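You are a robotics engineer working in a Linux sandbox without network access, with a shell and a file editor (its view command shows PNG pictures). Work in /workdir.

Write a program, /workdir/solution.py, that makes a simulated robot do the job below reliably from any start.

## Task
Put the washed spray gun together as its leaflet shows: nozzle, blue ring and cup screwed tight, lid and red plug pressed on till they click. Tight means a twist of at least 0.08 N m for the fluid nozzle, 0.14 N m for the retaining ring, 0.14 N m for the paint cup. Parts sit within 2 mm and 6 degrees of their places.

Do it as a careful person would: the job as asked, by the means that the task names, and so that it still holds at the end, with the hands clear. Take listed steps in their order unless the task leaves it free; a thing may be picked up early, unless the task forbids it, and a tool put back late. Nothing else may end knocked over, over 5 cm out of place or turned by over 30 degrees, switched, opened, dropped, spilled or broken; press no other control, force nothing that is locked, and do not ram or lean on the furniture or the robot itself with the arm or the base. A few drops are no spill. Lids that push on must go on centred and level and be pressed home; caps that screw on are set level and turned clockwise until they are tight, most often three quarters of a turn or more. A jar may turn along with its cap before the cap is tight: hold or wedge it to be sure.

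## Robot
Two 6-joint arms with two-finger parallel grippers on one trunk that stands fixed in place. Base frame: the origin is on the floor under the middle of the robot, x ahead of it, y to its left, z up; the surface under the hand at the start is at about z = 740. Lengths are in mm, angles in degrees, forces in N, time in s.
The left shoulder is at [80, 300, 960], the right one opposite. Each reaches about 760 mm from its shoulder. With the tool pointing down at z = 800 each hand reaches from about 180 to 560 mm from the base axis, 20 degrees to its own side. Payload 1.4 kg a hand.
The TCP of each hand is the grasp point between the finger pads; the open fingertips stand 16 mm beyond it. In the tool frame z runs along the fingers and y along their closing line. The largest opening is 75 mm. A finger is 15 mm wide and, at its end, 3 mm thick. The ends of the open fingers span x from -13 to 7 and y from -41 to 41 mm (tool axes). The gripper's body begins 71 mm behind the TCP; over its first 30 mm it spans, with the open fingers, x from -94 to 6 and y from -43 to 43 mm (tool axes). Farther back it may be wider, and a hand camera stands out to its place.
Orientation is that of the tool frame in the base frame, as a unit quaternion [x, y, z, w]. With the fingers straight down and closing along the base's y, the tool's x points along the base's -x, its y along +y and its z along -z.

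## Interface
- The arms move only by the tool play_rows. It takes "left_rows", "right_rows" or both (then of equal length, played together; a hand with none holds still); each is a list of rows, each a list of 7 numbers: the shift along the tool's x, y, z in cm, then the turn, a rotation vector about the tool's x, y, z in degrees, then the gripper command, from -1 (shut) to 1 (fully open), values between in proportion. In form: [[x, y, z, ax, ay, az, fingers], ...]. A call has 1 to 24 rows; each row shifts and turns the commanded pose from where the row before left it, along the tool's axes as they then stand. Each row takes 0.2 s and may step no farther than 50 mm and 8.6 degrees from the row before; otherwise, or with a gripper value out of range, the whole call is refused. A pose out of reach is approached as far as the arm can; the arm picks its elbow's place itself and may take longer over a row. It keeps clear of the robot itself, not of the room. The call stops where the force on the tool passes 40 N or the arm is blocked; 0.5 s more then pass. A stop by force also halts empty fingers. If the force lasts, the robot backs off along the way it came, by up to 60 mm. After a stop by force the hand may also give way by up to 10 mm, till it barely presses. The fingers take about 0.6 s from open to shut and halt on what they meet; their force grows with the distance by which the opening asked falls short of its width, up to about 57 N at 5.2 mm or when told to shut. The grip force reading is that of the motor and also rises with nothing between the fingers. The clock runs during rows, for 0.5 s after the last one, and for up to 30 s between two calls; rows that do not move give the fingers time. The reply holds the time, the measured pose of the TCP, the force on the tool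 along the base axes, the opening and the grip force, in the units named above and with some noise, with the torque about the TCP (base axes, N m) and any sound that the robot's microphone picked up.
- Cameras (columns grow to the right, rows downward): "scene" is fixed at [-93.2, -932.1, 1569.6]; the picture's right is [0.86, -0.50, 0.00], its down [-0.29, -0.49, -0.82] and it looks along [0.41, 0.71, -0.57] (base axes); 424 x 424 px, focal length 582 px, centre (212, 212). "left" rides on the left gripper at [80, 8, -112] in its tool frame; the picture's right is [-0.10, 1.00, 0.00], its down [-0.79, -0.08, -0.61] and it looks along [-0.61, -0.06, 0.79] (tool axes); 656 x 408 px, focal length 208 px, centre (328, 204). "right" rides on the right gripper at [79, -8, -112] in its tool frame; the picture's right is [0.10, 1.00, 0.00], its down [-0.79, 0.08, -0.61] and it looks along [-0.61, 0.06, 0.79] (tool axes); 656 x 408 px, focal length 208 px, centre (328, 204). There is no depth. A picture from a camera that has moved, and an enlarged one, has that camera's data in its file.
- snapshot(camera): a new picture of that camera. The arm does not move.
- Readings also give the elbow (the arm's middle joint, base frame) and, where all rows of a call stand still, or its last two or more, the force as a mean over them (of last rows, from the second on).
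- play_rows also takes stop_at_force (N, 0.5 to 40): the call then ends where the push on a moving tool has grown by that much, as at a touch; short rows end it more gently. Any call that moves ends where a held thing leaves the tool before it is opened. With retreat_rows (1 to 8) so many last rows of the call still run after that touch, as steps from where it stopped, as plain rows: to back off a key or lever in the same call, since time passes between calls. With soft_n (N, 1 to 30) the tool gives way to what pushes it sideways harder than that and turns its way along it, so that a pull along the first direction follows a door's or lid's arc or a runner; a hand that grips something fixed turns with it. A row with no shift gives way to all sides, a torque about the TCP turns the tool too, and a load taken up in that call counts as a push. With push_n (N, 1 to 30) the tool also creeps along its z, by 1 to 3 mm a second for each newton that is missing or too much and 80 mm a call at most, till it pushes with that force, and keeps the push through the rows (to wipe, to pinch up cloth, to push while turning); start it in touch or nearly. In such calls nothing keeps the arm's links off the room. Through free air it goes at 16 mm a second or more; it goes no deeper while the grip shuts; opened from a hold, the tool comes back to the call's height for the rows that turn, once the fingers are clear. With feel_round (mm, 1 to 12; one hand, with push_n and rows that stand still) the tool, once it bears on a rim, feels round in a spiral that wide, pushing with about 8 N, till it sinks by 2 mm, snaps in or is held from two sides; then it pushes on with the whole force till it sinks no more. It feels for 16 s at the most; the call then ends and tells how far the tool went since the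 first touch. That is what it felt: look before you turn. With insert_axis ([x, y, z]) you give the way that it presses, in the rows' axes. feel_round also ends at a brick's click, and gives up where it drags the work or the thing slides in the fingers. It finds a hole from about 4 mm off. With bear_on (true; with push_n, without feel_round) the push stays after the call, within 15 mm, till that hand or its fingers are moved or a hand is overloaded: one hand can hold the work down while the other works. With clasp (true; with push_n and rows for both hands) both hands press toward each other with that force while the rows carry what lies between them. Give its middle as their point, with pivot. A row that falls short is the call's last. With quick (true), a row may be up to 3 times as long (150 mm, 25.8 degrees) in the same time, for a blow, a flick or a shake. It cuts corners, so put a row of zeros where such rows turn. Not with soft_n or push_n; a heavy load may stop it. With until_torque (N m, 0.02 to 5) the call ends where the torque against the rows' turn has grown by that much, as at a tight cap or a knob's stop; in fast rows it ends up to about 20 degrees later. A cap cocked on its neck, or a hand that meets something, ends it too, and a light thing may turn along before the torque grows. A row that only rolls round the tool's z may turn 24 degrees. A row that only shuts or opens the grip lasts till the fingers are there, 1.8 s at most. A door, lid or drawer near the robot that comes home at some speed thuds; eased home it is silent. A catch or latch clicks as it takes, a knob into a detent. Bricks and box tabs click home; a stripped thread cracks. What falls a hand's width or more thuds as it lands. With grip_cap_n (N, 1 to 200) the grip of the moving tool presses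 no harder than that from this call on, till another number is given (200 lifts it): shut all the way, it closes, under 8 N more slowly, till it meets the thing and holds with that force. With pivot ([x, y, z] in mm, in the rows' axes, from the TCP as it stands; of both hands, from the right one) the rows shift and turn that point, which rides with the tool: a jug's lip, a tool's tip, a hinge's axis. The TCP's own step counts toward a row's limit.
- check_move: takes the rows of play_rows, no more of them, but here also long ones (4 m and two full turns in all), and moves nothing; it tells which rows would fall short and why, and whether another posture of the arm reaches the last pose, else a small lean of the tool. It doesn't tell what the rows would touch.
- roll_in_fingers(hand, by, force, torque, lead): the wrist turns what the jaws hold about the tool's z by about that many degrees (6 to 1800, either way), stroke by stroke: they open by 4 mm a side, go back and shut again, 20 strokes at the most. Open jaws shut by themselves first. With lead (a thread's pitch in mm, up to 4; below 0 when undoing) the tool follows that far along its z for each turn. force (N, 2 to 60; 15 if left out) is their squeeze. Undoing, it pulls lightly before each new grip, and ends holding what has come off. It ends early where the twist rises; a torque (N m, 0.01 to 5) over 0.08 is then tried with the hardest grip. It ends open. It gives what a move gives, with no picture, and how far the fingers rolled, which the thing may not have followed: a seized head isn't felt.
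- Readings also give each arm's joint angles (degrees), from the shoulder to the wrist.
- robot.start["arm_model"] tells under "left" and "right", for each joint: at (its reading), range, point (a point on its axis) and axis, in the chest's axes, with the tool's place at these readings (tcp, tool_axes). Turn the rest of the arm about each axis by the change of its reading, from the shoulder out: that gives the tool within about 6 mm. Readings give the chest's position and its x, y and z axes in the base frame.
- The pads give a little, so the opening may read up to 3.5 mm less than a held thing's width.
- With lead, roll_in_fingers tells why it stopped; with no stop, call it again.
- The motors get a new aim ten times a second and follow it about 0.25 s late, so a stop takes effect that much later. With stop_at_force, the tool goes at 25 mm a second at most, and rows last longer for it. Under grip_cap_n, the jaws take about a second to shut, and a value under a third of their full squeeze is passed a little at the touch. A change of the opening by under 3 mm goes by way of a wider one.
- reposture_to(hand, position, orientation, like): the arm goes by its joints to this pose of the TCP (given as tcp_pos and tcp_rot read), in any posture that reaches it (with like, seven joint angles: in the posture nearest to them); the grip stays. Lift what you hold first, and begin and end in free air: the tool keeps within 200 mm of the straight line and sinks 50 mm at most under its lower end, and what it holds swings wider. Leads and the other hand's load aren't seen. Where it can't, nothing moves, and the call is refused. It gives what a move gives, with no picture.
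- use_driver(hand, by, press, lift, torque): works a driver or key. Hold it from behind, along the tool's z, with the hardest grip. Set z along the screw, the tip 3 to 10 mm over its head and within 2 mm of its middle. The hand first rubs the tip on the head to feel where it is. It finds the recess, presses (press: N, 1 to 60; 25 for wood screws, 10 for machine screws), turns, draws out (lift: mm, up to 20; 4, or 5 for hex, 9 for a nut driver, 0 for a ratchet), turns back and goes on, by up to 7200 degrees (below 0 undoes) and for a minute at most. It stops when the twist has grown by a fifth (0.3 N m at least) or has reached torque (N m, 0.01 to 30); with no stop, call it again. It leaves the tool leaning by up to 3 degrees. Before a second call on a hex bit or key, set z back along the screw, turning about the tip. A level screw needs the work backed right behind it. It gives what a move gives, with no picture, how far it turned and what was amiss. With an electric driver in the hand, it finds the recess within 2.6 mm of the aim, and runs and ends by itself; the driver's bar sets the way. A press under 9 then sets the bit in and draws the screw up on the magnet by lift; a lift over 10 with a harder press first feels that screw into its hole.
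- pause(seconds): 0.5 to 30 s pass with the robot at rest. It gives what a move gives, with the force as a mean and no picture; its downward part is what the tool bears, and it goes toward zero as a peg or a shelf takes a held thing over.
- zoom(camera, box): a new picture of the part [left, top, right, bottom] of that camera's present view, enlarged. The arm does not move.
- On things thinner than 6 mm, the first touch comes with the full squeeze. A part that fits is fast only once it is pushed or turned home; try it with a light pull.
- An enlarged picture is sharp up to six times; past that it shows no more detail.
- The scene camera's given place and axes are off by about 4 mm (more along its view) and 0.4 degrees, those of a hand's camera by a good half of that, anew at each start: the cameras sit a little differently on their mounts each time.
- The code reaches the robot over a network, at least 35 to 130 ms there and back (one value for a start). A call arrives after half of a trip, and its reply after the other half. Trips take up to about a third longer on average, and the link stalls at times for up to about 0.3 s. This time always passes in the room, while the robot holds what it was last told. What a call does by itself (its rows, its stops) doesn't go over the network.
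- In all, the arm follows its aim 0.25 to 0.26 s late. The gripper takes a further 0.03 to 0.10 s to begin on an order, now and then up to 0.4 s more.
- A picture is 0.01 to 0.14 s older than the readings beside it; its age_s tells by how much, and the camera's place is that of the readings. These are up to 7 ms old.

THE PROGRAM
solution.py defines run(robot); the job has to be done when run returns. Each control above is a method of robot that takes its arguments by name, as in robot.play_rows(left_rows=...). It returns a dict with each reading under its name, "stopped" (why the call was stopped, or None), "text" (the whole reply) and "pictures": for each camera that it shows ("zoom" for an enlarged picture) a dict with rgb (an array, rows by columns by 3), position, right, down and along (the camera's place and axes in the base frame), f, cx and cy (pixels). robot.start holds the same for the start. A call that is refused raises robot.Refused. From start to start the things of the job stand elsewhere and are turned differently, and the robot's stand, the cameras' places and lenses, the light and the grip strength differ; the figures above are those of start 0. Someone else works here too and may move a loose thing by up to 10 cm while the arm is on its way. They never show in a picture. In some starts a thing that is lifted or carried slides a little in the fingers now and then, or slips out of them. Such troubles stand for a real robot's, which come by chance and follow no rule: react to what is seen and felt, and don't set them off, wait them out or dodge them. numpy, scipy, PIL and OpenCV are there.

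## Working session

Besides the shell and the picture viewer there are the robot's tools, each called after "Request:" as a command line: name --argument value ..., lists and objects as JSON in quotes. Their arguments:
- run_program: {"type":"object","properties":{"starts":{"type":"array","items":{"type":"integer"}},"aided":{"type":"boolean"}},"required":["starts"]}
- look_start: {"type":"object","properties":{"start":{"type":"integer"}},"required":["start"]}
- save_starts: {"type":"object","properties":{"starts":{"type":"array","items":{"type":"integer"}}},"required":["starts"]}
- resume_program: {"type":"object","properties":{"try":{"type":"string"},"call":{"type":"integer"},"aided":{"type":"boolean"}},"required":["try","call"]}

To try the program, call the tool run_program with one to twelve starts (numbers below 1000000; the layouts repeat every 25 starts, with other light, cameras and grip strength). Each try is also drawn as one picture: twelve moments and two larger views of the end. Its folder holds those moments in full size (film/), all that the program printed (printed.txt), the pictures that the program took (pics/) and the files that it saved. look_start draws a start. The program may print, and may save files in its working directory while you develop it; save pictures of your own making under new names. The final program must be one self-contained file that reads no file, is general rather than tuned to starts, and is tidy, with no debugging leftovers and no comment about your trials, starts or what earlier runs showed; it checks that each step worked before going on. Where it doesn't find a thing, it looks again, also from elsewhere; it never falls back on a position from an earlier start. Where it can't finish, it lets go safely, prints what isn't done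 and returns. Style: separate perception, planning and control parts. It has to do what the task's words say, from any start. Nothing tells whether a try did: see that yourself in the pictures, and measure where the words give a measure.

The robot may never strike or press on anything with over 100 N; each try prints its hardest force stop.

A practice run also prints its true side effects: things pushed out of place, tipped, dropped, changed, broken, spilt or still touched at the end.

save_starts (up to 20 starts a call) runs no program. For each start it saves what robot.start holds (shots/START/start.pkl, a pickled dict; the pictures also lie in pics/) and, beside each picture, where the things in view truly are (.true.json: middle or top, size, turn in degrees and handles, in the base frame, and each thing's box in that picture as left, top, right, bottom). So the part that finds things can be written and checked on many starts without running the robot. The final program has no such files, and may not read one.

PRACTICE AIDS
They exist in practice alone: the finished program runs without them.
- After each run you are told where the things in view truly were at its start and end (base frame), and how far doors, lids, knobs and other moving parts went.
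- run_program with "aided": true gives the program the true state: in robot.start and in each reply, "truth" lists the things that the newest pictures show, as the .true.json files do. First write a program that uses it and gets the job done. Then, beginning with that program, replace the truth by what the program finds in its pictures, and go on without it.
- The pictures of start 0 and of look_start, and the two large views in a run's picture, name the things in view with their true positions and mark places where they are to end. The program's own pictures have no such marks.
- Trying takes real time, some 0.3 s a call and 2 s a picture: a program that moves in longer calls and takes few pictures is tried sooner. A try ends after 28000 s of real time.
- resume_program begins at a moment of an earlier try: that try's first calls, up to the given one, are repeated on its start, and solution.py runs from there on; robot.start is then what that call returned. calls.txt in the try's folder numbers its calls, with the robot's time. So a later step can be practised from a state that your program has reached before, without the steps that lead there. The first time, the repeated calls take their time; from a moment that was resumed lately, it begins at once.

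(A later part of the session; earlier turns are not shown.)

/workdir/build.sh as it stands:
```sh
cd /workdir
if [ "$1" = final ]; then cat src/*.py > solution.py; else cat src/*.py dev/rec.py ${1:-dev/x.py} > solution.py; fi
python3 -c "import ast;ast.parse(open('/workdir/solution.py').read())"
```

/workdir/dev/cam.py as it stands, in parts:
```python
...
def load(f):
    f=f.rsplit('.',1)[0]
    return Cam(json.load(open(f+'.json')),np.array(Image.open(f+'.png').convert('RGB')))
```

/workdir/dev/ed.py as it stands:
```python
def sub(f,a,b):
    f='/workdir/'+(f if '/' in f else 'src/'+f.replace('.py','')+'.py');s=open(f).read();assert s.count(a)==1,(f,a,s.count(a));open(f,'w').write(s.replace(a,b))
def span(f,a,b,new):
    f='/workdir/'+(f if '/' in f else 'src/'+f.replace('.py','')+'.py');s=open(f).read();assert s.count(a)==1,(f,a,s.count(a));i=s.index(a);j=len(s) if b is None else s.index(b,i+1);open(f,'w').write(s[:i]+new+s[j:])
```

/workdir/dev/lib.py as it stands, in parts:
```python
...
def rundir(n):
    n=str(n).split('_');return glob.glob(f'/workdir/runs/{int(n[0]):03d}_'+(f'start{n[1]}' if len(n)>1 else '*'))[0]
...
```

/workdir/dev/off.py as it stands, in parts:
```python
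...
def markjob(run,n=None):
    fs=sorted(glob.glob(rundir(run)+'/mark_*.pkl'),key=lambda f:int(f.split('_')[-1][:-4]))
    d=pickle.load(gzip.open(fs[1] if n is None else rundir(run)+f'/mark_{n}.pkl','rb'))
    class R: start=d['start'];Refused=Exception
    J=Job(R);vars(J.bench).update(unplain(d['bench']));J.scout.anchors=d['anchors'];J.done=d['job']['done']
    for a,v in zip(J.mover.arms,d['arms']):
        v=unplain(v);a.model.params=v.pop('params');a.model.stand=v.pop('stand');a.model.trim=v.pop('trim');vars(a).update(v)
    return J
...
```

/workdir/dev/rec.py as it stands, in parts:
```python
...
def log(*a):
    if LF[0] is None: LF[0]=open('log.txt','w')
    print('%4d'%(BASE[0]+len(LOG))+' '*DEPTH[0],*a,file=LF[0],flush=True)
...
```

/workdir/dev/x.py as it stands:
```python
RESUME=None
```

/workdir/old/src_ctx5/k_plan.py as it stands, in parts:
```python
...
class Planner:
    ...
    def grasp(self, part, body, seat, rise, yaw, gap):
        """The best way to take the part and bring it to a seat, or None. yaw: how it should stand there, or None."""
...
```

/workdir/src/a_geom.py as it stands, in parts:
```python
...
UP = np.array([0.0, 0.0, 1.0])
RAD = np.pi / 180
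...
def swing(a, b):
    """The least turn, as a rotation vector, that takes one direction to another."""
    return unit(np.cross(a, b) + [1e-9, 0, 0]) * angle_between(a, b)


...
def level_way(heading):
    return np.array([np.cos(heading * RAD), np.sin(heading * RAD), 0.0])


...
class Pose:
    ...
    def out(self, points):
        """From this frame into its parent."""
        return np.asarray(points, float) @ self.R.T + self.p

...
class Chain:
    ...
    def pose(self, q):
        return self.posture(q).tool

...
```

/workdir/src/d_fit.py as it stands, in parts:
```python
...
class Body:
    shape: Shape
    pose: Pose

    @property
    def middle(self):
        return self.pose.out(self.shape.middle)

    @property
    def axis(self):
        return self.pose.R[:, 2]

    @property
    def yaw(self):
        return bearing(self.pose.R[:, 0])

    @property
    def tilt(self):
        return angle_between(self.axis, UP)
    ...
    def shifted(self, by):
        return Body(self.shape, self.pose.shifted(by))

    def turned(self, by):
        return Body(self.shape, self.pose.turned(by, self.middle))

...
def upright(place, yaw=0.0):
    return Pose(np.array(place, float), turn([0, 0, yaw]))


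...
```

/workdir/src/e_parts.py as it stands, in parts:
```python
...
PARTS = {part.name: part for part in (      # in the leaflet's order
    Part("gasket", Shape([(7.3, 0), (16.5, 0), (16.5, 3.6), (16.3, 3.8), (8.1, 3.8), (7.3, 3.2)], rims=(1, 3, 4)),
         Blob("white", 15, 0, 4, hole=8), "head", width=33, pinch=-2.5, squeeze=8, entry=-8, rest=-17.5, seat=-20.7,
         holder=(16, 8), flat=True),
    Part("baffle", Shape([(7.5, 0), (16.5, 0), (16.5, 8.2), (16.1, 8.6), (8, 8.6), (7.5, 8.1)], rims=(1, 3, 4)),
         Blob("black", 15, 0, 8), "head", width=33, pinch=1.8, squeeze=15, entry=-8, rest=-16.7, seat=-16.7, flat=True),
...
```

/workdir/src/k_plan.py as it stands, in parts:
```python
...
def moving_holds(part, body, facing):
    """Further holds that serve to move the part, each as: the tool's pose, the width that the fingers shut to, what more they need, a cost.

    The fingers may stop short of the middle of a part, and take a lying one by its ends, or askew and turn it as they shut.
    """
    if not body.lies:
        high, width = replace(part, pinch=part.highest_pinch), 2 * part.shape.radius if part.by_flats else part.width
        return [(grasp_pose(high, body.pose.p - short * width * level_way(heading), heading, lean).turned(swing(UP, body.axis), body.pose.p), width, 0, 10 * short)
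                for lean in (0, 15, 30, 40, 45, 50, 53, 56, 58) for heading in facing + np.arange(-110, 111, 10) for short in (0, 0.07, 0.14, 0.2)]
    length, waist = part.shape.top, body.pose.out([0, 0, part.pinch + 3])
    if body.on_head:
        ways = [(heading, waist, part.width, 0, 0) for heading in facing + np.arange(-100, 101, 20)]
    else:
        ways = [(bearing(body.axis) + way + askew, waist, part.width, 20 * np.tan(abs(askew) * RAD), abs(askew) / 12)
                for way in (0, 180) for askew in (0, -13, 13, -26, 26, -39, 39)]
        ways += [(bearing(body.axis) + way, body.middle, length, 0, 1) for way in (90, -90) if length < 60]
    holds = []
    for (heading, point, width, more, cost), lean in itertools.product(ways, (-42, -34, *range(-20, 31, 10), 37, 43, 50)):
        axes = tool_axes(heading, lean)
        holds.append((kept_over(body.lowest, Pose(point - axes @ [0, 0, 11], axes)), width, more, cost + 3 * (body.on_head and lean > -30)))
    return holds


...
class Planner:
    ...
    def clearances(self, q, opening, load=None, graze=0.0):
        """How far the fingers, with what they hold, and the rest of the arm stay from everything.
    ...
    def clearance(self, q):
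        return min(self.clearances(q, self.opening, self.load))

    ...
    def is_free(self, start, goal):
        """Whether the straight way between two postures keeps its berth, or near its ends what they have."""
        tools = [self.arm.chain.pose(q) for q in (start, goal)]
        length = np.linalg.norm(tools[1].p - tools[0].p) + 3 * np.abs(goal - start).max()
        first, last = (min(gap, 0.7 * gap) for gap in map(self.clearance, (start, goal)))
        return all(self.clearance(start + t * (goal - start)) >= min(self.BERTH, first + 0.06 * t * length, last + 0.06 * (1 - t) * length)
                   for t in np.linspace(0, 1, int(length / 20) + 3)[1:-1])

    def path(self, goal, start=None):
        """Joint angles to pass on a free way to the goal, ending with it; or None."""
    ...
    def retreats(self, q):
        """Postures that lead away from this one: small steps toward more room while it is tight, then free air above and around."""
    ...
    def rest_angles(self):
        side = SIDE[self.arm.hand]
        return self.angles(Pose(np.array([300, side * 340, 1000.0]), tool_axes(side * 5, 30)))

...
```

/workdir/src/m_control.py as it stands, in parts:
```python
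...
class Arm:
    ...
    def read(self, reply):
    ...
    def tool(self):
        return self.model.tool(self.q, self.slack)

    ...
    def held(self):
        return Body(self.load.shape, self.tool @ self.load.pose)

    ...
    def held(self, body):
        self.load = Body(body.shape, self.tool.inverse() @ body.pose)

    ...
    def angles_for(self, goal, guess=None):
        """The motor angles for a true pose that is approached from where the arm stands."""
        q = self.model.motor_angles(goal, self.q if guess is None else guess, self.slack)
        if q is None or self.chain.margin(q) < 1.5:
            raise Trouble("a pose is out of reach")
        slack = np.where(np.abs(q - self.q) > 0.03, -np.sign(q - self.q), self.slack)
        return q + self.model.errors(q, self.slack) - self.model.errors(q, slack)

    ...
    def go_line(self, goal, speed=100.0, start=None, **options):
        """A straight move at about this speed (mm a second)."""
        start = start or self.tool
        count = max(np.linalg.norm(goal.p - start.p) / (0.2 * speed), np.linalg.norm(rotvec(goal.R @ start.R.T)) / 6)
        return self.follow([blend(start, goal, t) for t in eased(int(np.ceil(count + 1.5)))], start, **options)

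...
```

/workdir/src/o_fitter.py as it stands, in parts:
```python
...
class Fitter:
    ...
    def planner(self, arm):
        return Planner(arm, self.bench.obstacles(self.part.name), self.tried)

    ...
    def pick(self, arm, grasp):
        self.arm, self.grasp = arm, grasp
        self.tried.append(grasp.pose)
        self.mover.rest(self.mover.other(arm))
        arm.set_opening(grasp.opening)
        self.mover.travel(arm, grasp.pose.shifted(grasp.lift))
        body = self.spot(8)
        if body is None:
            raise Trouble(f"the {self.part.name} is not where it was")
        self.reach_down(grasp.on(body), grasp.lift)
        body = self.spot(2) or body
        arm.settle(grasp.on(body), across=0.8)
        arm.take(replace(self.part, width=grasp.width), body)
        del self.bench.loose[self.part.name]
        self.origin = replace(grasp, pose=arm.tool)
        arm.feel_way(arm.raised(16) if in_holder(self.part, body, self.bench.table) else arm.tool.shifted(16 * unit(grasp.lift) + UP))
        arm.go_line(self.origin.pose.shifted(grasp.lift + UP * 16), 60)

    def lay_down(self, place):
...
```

```bash
cd /workdir && cat dev/off.py; cat dev/tmove.py | head -40; ls runs/053_start201 | grep mark
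```

```text
import sys;sys.path.insert(0,'/workdir/dev')
from lib import *
import lib,gzip
_src=open('/workdir/dev/rec.py').read()
exec(_src[_src.index('def SHAPES'):_src.index('def mark(')].replace('globals()[o[1]]','vars(lib)[o[1]]'))
def markjob(run,n=None):
    fs=sorted(glob.glob(rundir(run)+'/mark_*.pkl'),key=lambda f:int(f.split('_')[-1][:-4]))
    d=pickle.load(gzip.open(fs[1] if n is None else rundir(run)+f'/mark_{n}.pkl','rb'))
    class R: start=d['start'];Refused=Exception
    J=Job(R);vars(J.bench).update(unplain(d['bench']));J.scout.anchors=d['anchors'];J.done=d['job']['done']
    for a,v in zip(J.mover.arms,d['arms']):
        v=unplain(v);a.model.params=v.pop('params');a.model.stand=v.pop('stand');a.model.trim=v.pop('trim');vars(a).update(v)
    return J
def getviews(run,keep):
    D,V=loadrun(run,False);out=[]
    for v,d in zip(V,D['views']):
        if keep(v):
            v.rgb=np.array(Image.open(v.file).convert('RGB'));v.foreign=d['foreign'] and (Pose(*d['foreign'][:2]),d['foreign'][2]);out.append(v)
    return out
import sys;sys.path.insert(0,'/workdir/dev')
from off import *
import time
def lying(name,p,h,t=90):
    b=Body(PARTS[name].shape,upright(np.array(p,float)));return Body(b.shape,b.pose.turned(swing(UP,np.sin(t*RAD)*level_way(h)+np.cos(t*RAD)*UP),b.pose.p))
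for run,n,name,p,h in (('48_33',635,'filter',[532.8,-239.2,762.8],-148),('51_32',1231,'plug',[671.6,-231.3,741.7],-143)):
    fs=sorted(int(f.split('_')[-1][:-4]) for f in glob.glob(rundir(run)+'/mark_*.pkl'));J=markjob(run,fs[1])
    b=lying(name,p,h);J.bench.loose[name]=b;F=J.fitter(name);arm=J.mover.arms[1];P=F.planner(arm)
    print(name,'facing',P.facing(b.middle),[ (o.pose.p.round(),np.round(o.half)) for o in J.bench.clutter if np.linalg.norm(o.pose.p-b.middle)<120])
    for pose,w,m,c in moving_holds(F.part,b,P.facing(b.middle)):
        q=P.angles(pose);w+=m
        if q is not None and min(P.clearances(q,w+4,graze=4))>-3: print(round(tool_heading(pose)),round(np.degrees(np.arctan2(pose.R[:,2]@level_way(tool_heading(pose)),-pose.R[2,2]))),w,np.round(P.clearances(q,w+4,graze=4),1),round(P.cost(pose,w+4,2),2),P.approach(b,pose,w,2) is not None)
    t=time.time();print(F.way_to_move(b) is not None,time.time()-t)
mark_134.pkl
mark_185.pkl
mark_208.pkl
mark_401.pkl
mark_449.pkl
mark_468.pkl
mark_646.pkl
mark_693.pkl
mark_719.pkl
mark_79.pkl
mark_792.pkl
```

```bash
cd /workdir && cat > dev/tpath.py <<'EOF'
import sys;sys.path.insert(0,'/workdir/dev')
from off import *
J=markjob('53_201',792);D=pickle.load(open(rundir('53_201')+'/log.pkl','rb'))
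def lying(name,p,h,t=90):
    b=Body(PARTS[name].shape,upright(np.array(p,float)));return Body(b.shape,b.pose.turned(swing(UP,np.sin(t*RAD)*level_way(h)+np.cos(t*RAD)*UP),b.pose.p))
arm=J.mover.arms[1];J.bench.loose.pop('cup',None)
for a in J.mover.arms: a.read(D['log'][863][2])
arm.held=lying('cup',[516.8,-184.8,760.4],122);arm.opening=48
for i in (863,864,865):
    arm.read(D['log'][i][2]);P=J.mover.planner(arm);print(i,arm.tool.p,arm.held.pose.p,P.clearances(arm.q,arm.opening,arm.load),P.clearances(arm.q,arm.opening))
for i in (864,865):
    arm.read(D['log'][i][2]);P=J.mover.planner(arm)
    R=P.retreats(arm.q);print(len(R),[(arm.model.tool(q).p.round(),round(P.clearance(q),1),P.is_free(arm.q,q)) for q in R[:8]])
    print(P.path(P.rest_angles()))
EOF
python3 dev/tpath.py
```

```text
863 [ 496.14 -152.41  770.24] [ 516.8 -184.8  760.4] (np.float64(0.943502363883681), np.float64(14.276146096256923)) (np.float64(14.823285463009455), np.float64(14.276146096256923))
864 [ 496.2  -152.55  785.71] [ 516.87 -184.93  775.89] (np.float64(11.293018879220002), np.float64(28.192005492101984)) (np.float64(19.18758286403109), np.float64(28.192005492101984))
865 [ 503.44 -156.45  825.67] [ 524.5  -189.14  817.88] (np.float64(-5.071048660359551), np.float64(44.42213317141831)) (np.float64(3.3096325696049296), np.float64(44.42213317141831))
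14 [(array([ 484., -152.,  786.]), np.float64(14.8), True), (array([ 472., -152.,  786.]), np.float64(16.4), True), (array([ 406., -174.,  806.]), np.float64(22.9), False), (array([ 349., -194.,  806.]), np.float64(18.1), False), (array([ 447., -217.,  806.]), np.float64(26.7), False), (array([ 406., -174.,  841.]), np.float64(24.8), False), (array([ 349., -194.,  841.]), np.float64(51.9), False), (array([ 447., -217.,  841.]), np.float64(22.9), False)]
[array([ 2.16, 60.8 , 69.06, 59.19, 55.53, 73.14]), array([ -4.1 ,  34.94, 114.46,  43.67,  56.97,  65.99]), array([-12.37, -24.18, 119.61,  53.07,  84.52,  -3.11])]
10 [(array([ 494., -164.,  846.]), np.float64(2.6), True), (array([ 428., -186.,  866.]), np.float64(19.0), False), (array([ 371., -204.,  866.]), np.float64(73.3), False), (array([ 468., -229.,  866.]), np.float64(20.9), False), (array([ 428., -186.,  901.]), np.float64(26.0), False), (array([ 371., -204.,  901.]), np.float64(82.5), False), (array([ 468., -229.,  901.]), np.float64(27.6), False), (array([ 428., -186.,  956.]), np.float64(59.0), False)]
None
```

```bash
cd /workdir && cat > /tmp/e2.py <<'EOF'
import sys; sys.path.insert(0,'/workdir/dev')
from ed import *
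sub('o_fitter','''        arm.go_line(self.origin.pose.shifted(grasp.lift + UP * 16), 60)
''','''        above = self.origin.pose.shifted(grasp.lift + UP * 16)
        if self.mover.planner(arm).clearance(arm.angles_for(above)) > 2:     # else it lay under something
            arm.go_line(above, 60)
''')
sub('e_parts','''    @property
    def by_flats(self):''','''    @property
    def waist(self):
        """The height of a place on it with room for the fingers to both sides."""
        return self.pinch + min(6.0, (self.highest_pinch + 4.5 - self.pinch) / 2)

    @property
    def by_flats(self):''')
sub('k_plan','body.pose.out([0, 0, part.pinch + 3])','body.pose.out([0, 0, part.waist])')
EOF
python3 /tmp/e2.py; sh build.sh; grep -l "no hand can take it" runs/053*/log.txt; for f in $(grep -l "no hand can take it" runs/053*/log.txt); do echo $f; grep -B12 -m1 "no hand can take it" $f | grep "spot_fallen" | cut -c1-200; ls $(dirname $f) | grep mark | tr '\n' ' '; done
```

```text
runs/053_start200/log.txt
runs/053_start202/log.txt
runs/053_start204/log.txt
runs/053_start205/log.txt
runs/053_start200/log.txt
1105    spot_fallen: cup [ 671.   -139.64  736.83] Fit(cup[ 686.27 -185.79  782.28] y-15.2 t104.5 s0.43 n394.0) h77 
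1107    spot_fallen: cup [ 671.   -139.64  736.83] Fit(cup[ 671.88 -154.92  801.87] y-84.2 t114.2 s0.43 n347.0) h33 
mark_1108.pkl mark_1194.pkl mark_161.pkl mark_205.pkl mark_229.pkl mark_404.pkl mark_429.pkl mark_563.pkl mark_583.pkl mark_782.pkl mark_80.pkl mark_808.pkl mark_946.pkl mark_969.pkl runs/053_start202/log.txt
 944    spot_fallen: filter [ 490.36 -241.11  735.37] Fit(filter[ 498.17 -242.75  761.91] y-180.0 t150.8 s0.74 n211.0) h176 
mark_1010.pkl mark_150.pkl mark_172.pkl mark_282.pkl mark_303.pkl mark_468.pkl mark_495.pkl mark_636.pkl mark_660.pkl mark_80.pkl mark_850.pkl mark_880.pkl mark_945.pkl runs/053_start204/log.txt
1463    spot_fallen: strainer [ 496.23 -178.78  734.19] Fit(strainer[ 504.06 -181.01  755.32] y0.0 t179.7 s0.54 n359.0) h-128 
1466    spot_fallen: strainer [ 496.23 -178.78  734.19] Fit(strainer[ 504.25 -180.48  755.38] y-0.0 t179.6 s0.57 n355.6666666666667) h-64 
mark_106.pkl mark_1080.pkl mark_1172.pkl mark_1379.pkl mark_1403.pkl mark_1467.pkl mark_1531.pkl mark_218.pkl mark_241.pkl mark_349.pkl mark_370.pkl mark_550.pkl mark_598.pkl mark_618.pkl mark_79.pkl mark_815.pkl mark_843.pkl mark_999.pkl runs/053_start205/log.txt
1080    spot_fallen: cup [754.33 475.38 734.22] Fit(cup[787.18 479.25 833.47] y170.2 t144.5 s0.61 n405.0) h179 
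mark_1081.pkl mark_1146.pkl mark_143.pkl mark_182.pkl mark_209.pkl mark_384.pkl mark_441.pkl mark_461.pkl mark_651.pkl mark_678.pkl mark_784.pkl mark_81.pkl mark_858.pkl mark_970.pkl mark_998.pkl 
```

Request:
run_program --starts '[140,143,165,168,123,124,125,126,127,128,129,130]'

```text
start 140: the program ran to its end; ended at 1386 s after 729 calls; force stops 0; side effects: none; picture: runs/054_start140/film.png
truly, at the start (base frame, mm): head gasket middle [455.0, 42.0, 758.0], turned -90.0 degrees; air baffle middle [347.0, 137.0, 744.0], turned -88.0 degrees; air cap middle [599.0, -61.0, 757.0], turned -76.0 degrees; stick filter middle [535.0, -335.0, 765.0], turned -90.0 degrees; paint strainer middle [553.0, -249.0, 750.0], turned -89.0 degrees; fluid nozzle middle [528.0, 124.0, 751.0], turned -106.0 degrees; retaining ring middle [630.0, 4.0, 752.0], turned -105.0 degrees; paint cup middle [535.0, -390.0, 790.0], turned -90.0 degrees; cup lid middle [443.0, -449.0, 751.0], turned -55.0 degrees; vent plug middle [620.0, -325.0, 755.0], turned -90.0 degrees; walnut diamond middle [495.0, 270.0, 746.0], turned 5.0 degrees; holly diamond middle [500.0, 200.0, 746.0], turned -7.0 degrees; holly diamond middle [605.0, 270.0, 746.0], turned -4.0 degrees; walnut diamond middle [610.0, 200.0, 746.0], turned 3.0 degrees; candle stand top middle [590.0, 445.0, 753.0], turned -90.0 degrees; padauk square middle [705.0, 273.0, 746.0], turned -88.0 degrees
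truly, at the end (base frame, mm): air cap middle [475.0, -160.0, 930.0], turned -90.0 degrees; fluid nozzle middle [475.0, -160.0, 925.0], turned -138.0 degrees; retaining ring middle [475.0, -160.0, 908.0], turned -134.0 degrees; paint cup middle [475.0, -245.0, 898.0], turned -85.0 degrees; cup lid middle [475.0, -245.0, 946.0], turned -25.0 degrees; vent plug middle [475.0, -245.0, 960.0], turned -79.0 degrees; walnut diamond middle [495.0, 270.0, 746.0], turned 5.0 degrees; holly diamond middle [500.0, 200.0, 746.0], turned -7.0 degrees; candle stand top middle [590.0, 445.0, 753.0], turned -90.0 degrees; holly diamond middle [605.0, 270.0, 746.0], turned -4.0 degrees; walnut diamond middle [610.0, 200.0, 746.0], turned 3.0 degrees; holly diamond middle [500.0, 625.0, 746.0], turned -7.0 degrees
done 10

start 143: the program ran to its end; ended at 1384 s after 774 calls; force stops 0; side effects: none; picture: runs/054_start143/film.png
truly, at the start (base frame, mm): head gasket middle [455.0, 42.0, 758.0], turned -90.0 degrees; air baffle middle [404.0, 101.0, 744.0], turned -82.0 degrees; air cap middle [605.0, -51.0, 757.0], turned -123.0 degrees; stick filter middle [535.0, -335.0, 765.0], turned -90.0 degrees; paint strainer middle [539.0, -255.0, 750.0], turned -78.0 degrees; fluid nozzle middle [528.0, 125.0, 751.0], turned -117.0 degrees; retaining ring middle [592.0, 24.0, 752.0], turned -84.0 degrees; paint cup middle [535.0, -390.0, 790.0], turned -90.0 degrees; cup lid middle [331.0, -306.0, 751.0], turned -63.0 degrees; vent plug middle [620.0, -325.0, 755.0], turned -90.0 degrees; walnut diamond middle [495.0, 270.0, 746.0], turned 5.0 degrees; holly diamond middle [500.0, 200.0, 746.0], turned -7.0 degrees; holly diamond middle [605.0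, 270.0, 746.0], turned -4.0 degrees; walnut diamond middle [610.0, 200.0, 746.0], turned 3.0 degrees; candle stand top middle [590.0, 445.0, 753.0], turned -90.0 degrees; padauk square middle [705.0, 273.0, 746.0], turned -88.0 degrees
truly, at the end (base frame, mm): air cap middle [475.0, -159.0, 930.0], turned -90.0 degrees; fluid nozzle middle [475.0, -160.0, 925.0], turned -139.0 degrees; retaining ring middle [475.0, -160.0, 908.0], turned -104.0 degrees; paint cup middle [475.0, -245.0, 898.0], turned -85.0 degrees; cup lid middle [475.0, -245.0, 946.0], turned -43.0 degrees; vent plug middle [475.0, -245.0, 960.0], turned -79.0 degrees; walnut diamond middle [495.0, 270.0, 746.0], turned 5.0 degrees; holly diamond middle [500.0, 200.0, 746.0], turned -7.0 degrees; candle stand top middle [590.0, 445.0, 753.0], turned -90.0 degrees; holly diamond middle [605.0, 270.0, 746.0], turned -4.0 degrees; walnut diamond middle [610.0, 200.0, 746.0], turned 3.0 degrees; holly diamond middle [500.0, 625.0, 746.0], turned -7.0 degrees
done 10

start 165: the program ran to its end; ended at 1397 s after 799 calls; force stops 0; side effects: none; picture: runs/054_start165/film.png
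truly, at the start (base frame, mm): head gasket middle [455.0, 42.0, 758.0], turned -90.0 degrees; air baffle middle [347.0, 137.0, 744.0], turned -88.0 degrees; air cap middle [599.0, -61.0, 757.0], turned -76.0 degrees; stick filter middle [535.0, -335.0, 765.0], turned -90.0 degrees; paint strainer middle [553.0, -249.0, 750.0], turned -89.0 degrees; fluid nozzle middle [528.0, 124.0, 751.0], turned -106.0 degrees; retaining ring middle [630.0, 4.0, 752.0], turned -105.0 degrees; paint cup middle [535.0, -390.0, 790.0], turned -90.0 degrees; cup lid middle [443.0, -449.0, 751.0], turned -55.0 degrees; vent plug middle [620.0, -325.0, 755.0], turned -90.0 degrees; walnut diamond middle [495.0, 270.0, 746.0], turned 5.0 degrees; holly diamond middle [500.0, 200.0, 746.0], turned -7.0 degrees; holly diamond middle [605.0, 270.0, 746.0], turned -4.0 degrees; walnut diamond middle [610.0, 200.0, 746.0], turned 3.0 degrees; candle stand top middle [590.0, 445.0, 753.0], turned -90.0 degrees; padauk square middle [705.0, 273.0, 746.0], turned -88.0 degrees
truly, at the end (base frame, mm): air cap middle [475.0, -160.0, 930.0], turned -90.0 degrees; fluid nozzle middle [475.0, -160.0, 925.0], turned -139.0 degrees; retaining ring middle [475.0, -160.0, 908.0], turned -114.0 degrees; paint cup middle [475.0, -245.0, 898.0], turned -86.0 degrees; cup lid middle [475.0, -245.0, 946.0], turned -25.0 degrees; vent plug middle [475.0, -245.0, 960.0], turned -79.0 degrees; walnut diamond middle [495.0, 270.0, 746.0], turned 5.0 degrees; holly diamond middle [500.0, 200.0, 746.0], turned -7.0 degrees; candle stand top middle [590.0, 445.0, 753.0], turned -90.0 degrees; holly diamond middle [605.0, 270.0, 746.0], turned -4.0 degrees; walnut diamond middle [610.0, 200.0, 746.0], turned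 3.0 degrees; holly diamond middle [500.0, 625.0, 746.0], turned -7.0 degrees
done 10

start 168: the program ran to its end; ended at 1481 s after 799 calls; force stops 0; side effects: none; picture: runs/054_start168/film.png
truly, at the start (base frame, mm): head gasket middle [455.0, 42.0, 758.0], turned -90.0 degrees; air baffle middle [404.0, 101.0, 744.0], turned -82.0 degrees; air cap middle [605.0, -51.0, 757.0], turned -123.0 degrees; stick filter middle [535.0, -335.0, 765.0], turned -90.0 degrees; paint strainer middle [539.0, -255.0, 750.0], turned -78.0 degrees; fluid nozzle middle [528.0, 125.0, 751.0], turned -117.0 degrees; retaining ring middle [592.0, 24.0, 752.0], turned -84.0 degrees; paint cup middle [535.0, -390.0, 790.0], turned -90.0 degrees; cup lid middle [331.0, -306.0, 751.0], turned -63.0 degrees; vent plug middle [620.0, -325.0, 755.0], turned -90.0 degrees; walnut diamond middle [495.0, 270.0, 746.0], turned 5.0 degrees; holly diamond middle [500.0, 200.0, 746.0], turned -7.0 degrees; holly diamond middle [605.0, 270.0, 746.0], turned -4.0 degrees; walnut diamond middle [610.0, 200.0, 746.0], turned 3.0 degrees; candle stand top middle [590.0, 445.0, 753.0], turned -90.0 degrees; padauk square middle [705.0, 273.0, 746.0], turned -88.0 degrees
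truly, at the end (base frame, mm): air cap middle [475.0, -159.0, 930.0], turned -90.0 degrees; fluid nozzle middle [475.0, -160.0, 925.0], turned 178.0 degrees; retaining ring middle [475.0, -160.0, 908.0], turned -104.0 degrees; paint cup middle [475.0, -245.0, 898.0], turned -86.0 degrees; cup lid middle [475.0, -245.0, 946.0], turned -65.0 degrees; vent plug middle [475.0, -245.0, 960.0], turned -79.0 degrees; walnut diamond middle [495.0, 270.0, 746.0], turned 5.0 degrees; holly diamond middle [500.0, 200.0, 746.0], turned -7.0 degrees; candle stand top middle [590.0, 445.0, 753.0], turned -90.0 degrees; holly diamond middle [605.0, 270.0, 746.0], turned -4.0 degrees; walnut diamond middle [610.0, 200.0, 746.0], turned 3.0 degrees; holly diamond middle [500.0, 625.0, 746.0], turned -7.0 degrees
done 10

start 123: the program ran to its end; ended at 1278 s after 706 calls; force stops 0; side effects: none; picture: runs/054_start123/film.png
truly, at the start (base frame, mm): head gasket middle [455.0, 142.0, 758.0], turned -90.0 degrees; air baffle middle [434.0, 220.0, 744.0], turned -96.0 degrees; air cap middle [570.0, 96.0, 757.0], turned -101.0 degrees; stick filter middle [535.0, -235.0, 765.0], turned -90.0 degrees; paint strainer middle [429.0, -262.0, 750.0], turned -107.0 degrees; fluid nozzle middle [567.0, 184.0, 751.0], turned -122.0 degrees; retaining ring middle [634.0, 190.0, 752.0], turned -107.0 degrees; paint cup middle [535.0, -290.0, 790.0], turned -90.0 degrees; cup lid middle [330.0, -194.0, 751.0], turned -84.0 degrees; vent plug middle [620.0, -225.0, 755.0], turned -90.0 degrees; holly diamond middle [500.0, 300.0, 746.0], turned -7.0 degrees; walnut diamond middle [495.0, 370.0, 746.0], turned 5.0 degrees; walnut diamond middle [610.0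, 300.0, 746.0], turned 3.0 degrees; holly diamond middle [605.0, 370.0, 746.0], turned -4.0 degrees; padauk square middle [705.0, 295.0, 746.0], turned -95.0 degrees; candle stand top middle [590.0, 545.0, 753.0], turned -90.0 degrees
truly, at the end (base frame, mm): air baffle middle [475.0, -60.0, 908.0], turned -120.0 degrees; air cap middle [475.0, -60.0, 930.0], turned -90.0 degrees; fluid nozzle middle [475.0, -60.0, 925.0], turned -131.0 degrees; retaining ring middle [475.0, -60.0, 908.0], turned -174.0 degrees; paint cup middle [475.0, -145.0, 898.0], turned -85.0 degrees; cup lid middle [475.0, -145.0, 946.0], turned -85.0 degrees; vent plug middle [475.0, -145.0, 960.0], turned -83.0 degrees; walnut diamond middle [495.0, 370.0, 746.0], turned 5.0 degrees; holly diamond middle [500.0, 300.0, 746.0], turned -7.0 degrees; holly diamond middle [605.0, 370.0, 746.0], turned -4.0 degrees; walnut diamond middle [610.0, 300.0, 746.0], turned 3.0 degrees; candle stand top middle [590.0, 545.0, 753.0], turned -90.0 degrees
done 10

start 124: the program ran to its end; ended at 1530 s after 812 calls; force stops 0; side effects: none; picture: runs/054_start124/film.png
truly, at the start (base frame, mm): head gasket middle [455.0, 142.0, 758.0], turned -90.0 degrees; air baffle middle [393.0, 143.0, 744.0], turned -98.0 degrees; air cap middle [524.0, 151.0, 757.0], turned -115.0 degrees; stick filter middle [535.0, -235.0, 765.0], turned -90.0 degrees; paint strainer middle [322.0, -109.0, 750.0], turned -95.0 degrees; fluid nozzle middle [460.0, 84.0, 751.0], turned -83.0 degrees; retaining ring middle [602.0, 124.0, 752.0], turned -121.0 degrees; paint cup middle [535.0, -290.0, 790.0], turned -90.0 degrees; cup lid middle [330.0, -249.0, 751.0], turned -85.0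 degrees; vent plug middle [620.0, -225.0, 755.0], turned -90.0 degrees; holly diamond middle [500.0, 300.0, 746.0], turned -7.0 degrees; walnut diamond middle [495.0, 370.0, 746.0], turned 5.0 degrees; walnut diamond middle [610.0, 300.0, 746.0], turned 3.0 degrees; holly diamond middle [605.0, 370.0, 746.0], turned -4.0 degrees; padauk square middle [705.0, 295.0, 746.0], turned -95.0 degrees; candle stand top middle [590.0, 545.0, 753.0], turned -90.0 degrees
truly, at the end (base frame, mm): air cap middle [475.0, -60.0, 930.0], turned -90.0 degrees; retaining ring middle [475.0, -60.0, 908.0], turned -161.0 degrees; paint cup middle [475.0, -145.0, 898.0], turned -74.0 degrees; cup lid middle [475.0, -145.0, 946.0], turned -75.0 degrees; vent plug middle [475.0, -145.0, 960.0], turned -78.0 degrees; walnut diamond middle [495.0, 370.0, 746.0], turned 5.0 degrees; holly diamond middle [500.0, 300.0, 746.0], turned -7.0 degrees; holly diamond middle [605.0, 370.0, 746.0], turned -4.0 degrees; walnut diamond middle [610.0, 300.0, 746.0], turned 3.0 degrees; candle stand top middle [590.0, 545.0, 753.0], turned -90.0 degrees
done 10

start 125: the program ran to its end; ended at 1267 s after 716 calls; force stops 0; side effects: none; picture: runs/054_start125/film.png
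truly, at the start (base frame, mm): head gasket middle [455.0, 142.0, 758.0], turned -90.0 degrees; air baffle middle [368.0, 195.0, 744.0], turned -90.0 degrees; air cap middle [609.0, 91.0, 757.0], turned -103.0 degrees; stick filter middle [535.0, -235.0, 765.0], turned -90.0 degrees; paint strainer middle [372.0, -153.0, 750.0], turned -53.0 degrees; fluid nozzle middle [651.0, 167.0, 751.0], turned -76.0 degrees; retaining ring middle [553.0, 162.0, 752.0], turned -94.0 degrees; paint cup middle [535.0, -290.0, 790.0], turned -90.0 degrees; cup lid middle [330.0, -319.0, 751.0], turned -71.0 degrees; vent plug middle [620.0, -225.0, 755.0], turned -90.0 degrees; holly diamond middle [500.0, 300.0, 746.0], turned -7.0 degrees; walnut diamond middle [495.0, 370.0, 746.0], turned 5.0 degrees; walnut diamond middle [610.0, 300.0, 746.0], turned 3.0 degrees; holly diamond middle [605.0, 370.0, 746.0], turned -4.0 degrees; padauk square middle [705.0, 295.0, 746.0], turned -95.0 degrees; candle stand top middle [590.0, 545.0, 753.0], turned -90.0 degrees
truly, at the end (base frame, mm): head gasket middle [475.0, -60.0, 902.0], turned -110.0 degrees; air cap middle [475.0, -60.0, 930.0], turned -90.0 degrees; fluid nozzle middle [475.0, -60.0, 925.0], turned -131.0 degrees; retaining ring middle [475.0, -60.0, 908.0], turned -118.0 degrees; paint cup middle [475.0, -145.0, 898.0], turned -71.0 degrees; cup lid middle [475.0, -145.0, 946.0], turned -46.0 degrees; vent plug middle [475.0, -145.0, 960.0], turned -85.0 degrees; walnut diamond middle [495.0, 370.0, 746.0], turned 5.0 degrees; holly diamond middle [500.0, 300.0, 746.0], turned -7.0 degrees; holly diamond middle [605.0, 370.0, 746.0], turned -4.0 degrees; walnut diamond middle [610.0, 300.0, 746.0], turned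 3.0 degrees; candle stand top middle [590.0, 545.0, 753.0], turned -90.0 degrees
done 10

start 126: the program ran to its end; ended at 1253 s after 747 calls; force stops 0; side effects: none; picture: runs/054_start126/film.png
truly, at the start (base frame, mm): head gasket middle [455.0, 142.0, 758.0], turned -90.0 degrees; air baffle middle [381.0, 163.0, 744.0], turned -104.0 degrees; air cap middle [569.0, 129.0, 757.0], turned -80.0 degrees; stick filter middle [535.0, -235.0, 765.0], turned -90.0 degrees; paint strainer middle [331.0, -219.0, 750.0], turned -86.0 degrees; fluid nozzle middle [511.0, 225.0, 751.0], turned -83.0 degrees; retaining ring middle [605.0, 232.0, 752.0], turned -81.0 degrees; paint cup middle [535.0, -290.0, 790.0], turned -90.0 degrees; cup lid middle [360.0, -335.0, 751.0], turned -95.0 degrees; vent plug middle [620.0, -225.0, 755.0], turned -90.0 degrees; holly diamond middle [500.0, 300.0, 746.0], turned -7.0 degrees; walnut diamond middle [495.0, 370.0, 746.0], turned 5.0 degrees; walnut diamond middle [610.0, 300.0, 746.0], turned 3.0 degrees; holly diamond middle [605.0, 370.0, 746.0], turned -4.0 degrees; padauk square middle [705.0, 295.0, 746.0], turned -95.0 degrees; candle stand top middle [590.0, 545.0, 753.0], turned -90.0 degrees
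truly, at the end (base frame, mm): head gasket middle [475.0, -60.0, 902.0], turned -109.0 degrees; air cap middle [475.0, -59.0, 930.0], turned -89.0 degrees; fluid nozzle middle [475.0, -60.0, 925.0], turned -147.0 degrees; retaining ring middle [475.0, -60.0, 908.0], turned -118.0 degrees; paint cup middle [475.0, -145.0, 899.0], turned -85.0 degrees; cup lid middle [475.0, -145.0, 946.0], turned -68.0 degrees; vent plug middle [475.0, -145.0, 960.0], turned -81.0 degrees; walnut diamond middle [495.0, 370.0, 746.0], turned 5.0 degrees; holly diamond middle [500.0, 300.0, 746.0], turned -7.0 degrees; holly diamond middle [605.0, 370.0, 746.0], turned -4.0 degrees; walnut diamond middle [610.0, 300.0, 746.0], turned 3.0 degrees; candle stand top middle [590.0, 545.0, 753.0], turned -90.0 degrees
done 10

start 127: the program ran to its end; ended at 1307 s after 757 calls; force stops 0; side effects: none; picture: runs/054_start127/film.png
truly, at the start (base frame, mm): head gasket middle [455.0, 142.0, 758.0], turned -90.0 degrees; air baffle middle [342.0, 75.0, 744.0], turned -121.0 degrees; air cap middle [520.0, 122.0, 757.0], turned -121.0 degrees; stick filter middle [535.0, -235.0, 765.0], turned -90.0 degrees; paint strainer middle [411.0, -245.0, 750.0], turned -89.0 degrees; fluid nozzle middle [523.0, 252.0, 751.0], turned -90.0 degrees; retaining ring middle [608.0, 123.0, 752.0], turned -123.0 degrees; paint cup middle [535.0, -290.0, 790.0], turned -90.0 degrees; cup lid middle [331.0, -303.0, 751.0], turned -83.0 degrees; vent plug middle [620.0, -225.0, 755.0], turned -90.0 degrees; holly diamond middle [500.0, 300.0, 746.0], turned -7.0 degrees; walnut diamond middle [495.0, 370.0, 746.0], turned 5.0 degrees; walnut diamond middle [610.0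, 300.0, 746.0], turned 3.0 degrees; holly diamond middle [605.0, 370.0, 746.0], turned -4.0 degrees; padauk square middle [705.0, 295.0, 746.0], turned -95.0 degrees; candle stand top middle [590.0, 545.0, 753.0], turned -90.0 degrees
truly, at the end (base frame, mm): air cap middle [475.0, -60.0, 930.0], turned -90.0 degrees; fluid nozzle middle [475.0, -60.0, 925.0], turned -131.0 degrees; retaining ring middle [475.0, -60.0, 908.0], turned -162.0 degrees; paint cup middle [475.0, -145.0, 898.0], turned -85.0 degrees; cup lid middle [475.0, -145.0, 946.0], turned -72.0 degrees; vent plug middle [475.0, -145.0, 960.0], turned -82.0 degrees; walnut diamond middle [495.0, 370.0, 746.0], turned 5.0 degrees; holly diamond middle [500.0, 300.0, 746.0], turned -7.0 degrees; holly diamond middle [605.0, 370.0, 746.0], turned -4.0 degrees; walnut diamond middle [610.0, 300.0, 746.0], turned 3.0 degrees; candle stand top middle [590.0, 545.0, 753.0], turned -90.0 degrees
done 10

start 128: the program ran to its end; ended at 1332 s after 774 calls; force stops 0; side effects: none; picture: runs/054_start128/film.png
truly, at the start (base frame, mm): head gasket middle [455.0, 142.0, 758.0], turned -90.0 degrees; air baffle middle [424.0, 82.0, 744.0], turned -81.0 degrees; air cap middle [565.0, 119.0, 757.0], turned -128.0 degrees; stick filter middle [535.0, -235.0, 765.0], turned -90.0 degrees; paint strainer middle [409.0, -179.0, 750.0], turned -114.0 degrees; fluid nozzle middle [506.0, 139.0, 751.0], turned -119.0 degrees; retaining ring middle [714.0, 126.0, 752.0], turned -115.0 degrees; paint cup middle [535.0, -290.0, 790.0], turned -90.0 degrees; cup lid middle [333.0, -321.0, 751.0], turned -63.0 degrees; vent plug middle [620.0, -225.0, 755.0], turned -90.0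 degrees; holly diamond middle [500.0, 300.0, 746.0], turned -7.0 degrees; walnut diamond middle [495.0, 370.0, 746.0], turned 5.0 degrees; walnut diamond middle [610.0, 300.0, 746.0], turned 3.0 degrees; holly diamond middle [605.0, 370.0, 746.0], turned -4.0 degrees; padauk square middle [705.0, 295.0, 746.0], turned -95.0 degrees; candle stand top middle [590.0, 545.0, 753.0], turned -90.0 degrees
truly, at the end (base frame, mm): air cap middle [475.0, -60.0, 930.0], turned -90.0 degrees; retaining ring middle [475.0, -60.0, 908.0], turned -152.0 degrees; paint cup middle [475.0, -145.0, 899.0], turned -84.0 degrees; cup lid middle [475.0, -145.0, 946.0], turned -36.0 degrees; vent plug middle [475.0, -145.0, 960.0], turned -78.0 degrees; walnut diamond middle [495.0, 370.0, 746.0], turned 5.0 degrees; holly diamond middle [500.0, 300.0, 746.0], turned -7.0 degrees; holly diamond middle [605.0, 370.0, 746.0], turned -4.0 degrees; walnut diamond middle [610.0, 300.0, 746.0], turned 3.0 degrees; candle stand top middle [590.0, 545.0, 753.0], turned -90.0 degrees
done 10

start 129: the program ran to its end; ended at 1284 s after 742 calls; force stops 0; side effects: none; picture: runs/054_start129/film.png
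truly, at the start (base frame, mm): head gasket middle [455.0, 142.0, 758.0], turned -90.0 degrees; air baffle middle [348.0, 183.0, 744.0], turned -57.0 degrees; air cap middle [605.0, 106.0, 757.0], turned -63.0 degrees; stick filter middle [535.0, -235.0, 765.0], turned -90.0 degrees; paint strainer middle [421.0, -142.0, 750.0], turned -103.0 degrees; fluid nozzle middle [599.0, 182.0, 751.0], turned -74.0 degrees; retaining ring middle [522.0, 114.0, 752.0], turned -119.0 degrees; paint cup middle [535.0, -290.0, 790.0], turned -90.0 degrees; cup lid middle [384.0, -254.0, 751.0], turned -95.0 degrees; vent plug middle [620.0, -225.0, 755.0], turned -90.0 degrees; holly diamond middle [500.0, 300.0, 746.0], turned -7.0 degrees; walnut diamond middle [495.0, 370.0, 746.0], turned 5.0 degrees; walnut diamond middle [610.0, 300.0, 746.0], turned 3.0 degrees; holly diamond middle [605.0, 370.0, 746.0], turned -4.0 degrees; padauk square middle [705.0, 295.0, 746.0], turned -95.0 degrees; candle stand top middle [590.0, 545.0, 753.0], turned -90.0 degrees
truly, at the end (base frame, mm): air cap middle [475.0, -60.0, 930.0], turned -90.0 degrees; fluid nozzle middle [475.0, -60.0, 925.0], turned -131.0 degrees; retaining ring middle [475.0, -60.0, 908.0], turned -81.0 degrees; paint cup middle [475.0, -145.0, 899.0], turned -85.0 degrees; cup lid middle [475.0, -145.0, 946.0], turned -83.0 degrees; vent plug middle [475.0, -145.0, 960.0], turned -83.0 degrees; walnut diamond middle [495.0, 370.0, 746.0], turned 5.0 degrees; holly diamond middle [500.0, 300.0, 746.0], turned -7.0 degrees; holly diamond middle [605.0, 370.0, 746.0], turned -4.0 degrees; walnut diamond middle [610.0, 300.0, 746.0], turned 3.0 degrees; candle stand top middle [590.0, 545.0, 753.0], turned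 -90.0 degrees
done 10

start 130: the program ran to its end; ended at 1330 s after 814 calls; force stops 0; side effects: none; picture: runs/054_start130/film.png
truly, at the start (base frame, mm): head gasket middle [455.0, 142.0, 758.0], turned -90.0 degrees; air baffle middle [340.0, 205.0, 744.0], turned -130.0 degrees; air cap middle [631.0, 118.0, 757.0], turned -99.0 degrees; stick filter middle [535.0, -235.0, 765.0], turned -90.0 degrees; paint strainer middle [331.0, -146.0, 750.0], turned -88.0 degrees; fluid nozzle middle [535.0, 191.0, 751.0], turned -117.0 degrees; retaining ring middle [543.0, 133.0, 752.0], turned -122.0 degrees; paint cup middle [535.0, -290.0, 790.0], turned -90.0 degrees; cup lid middle [421.0, -319.0, 751.0], turned -80.0 degrees; vent plug middle [620.0, -225.0, 755.0], turned -90.0 degrees; holly diamond middle [500.0, 300.0, 746.0], turned -7.0 degrees; walnut diamond middle [495.0, 370.0, 746.0], turned 5.0 degrees; walnut diamond middle [610.0, 300.0, 746.0], turned 3.0 degrees; holly diamond middle [605.0, 370.0, 746.0], turned -4.0 degrees; padauk square middle [705.0, 295.0, 746.0], turned -95.0 degrees; candle stand top middle [590.0, 545.0, 753.0], turned -90.0 degrees
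truly, at the end (base frame, mm): air cap middle [476.0, -60.0, 930.0], turned -90.0 degrees; fluid nozzle middle [475.0, -60.0, 925.0], turned -130.0 degrees; retaining ring middle [475.0, -60.0, 908.0], turned -116.0 degrees; paint cup middle [475.0, -145.0, 899.0], turned -85.0 degrees; cup lid middle [475.0, -145.0, 946.0], turned -55.0 degrees; vent plug middle [475.0, -145.0, 960.0], turned -79.0 degrees; walnut diamond middle [495.0, 370.0, 746.0], turned 5.0 degrees; holly diamond middle [500.0, 300.0, 746.0], turned -7.0 degrees; holly diamond middle [605.0, 370.0, 746.0], turned -4.0 degrees; walnut diamond middle [610.0, 300.0, 746.0], turned 3.0 degrees; candle stand top middle [590.0, 545.0, 753.0], turned -90.0 degrees
done 10
```

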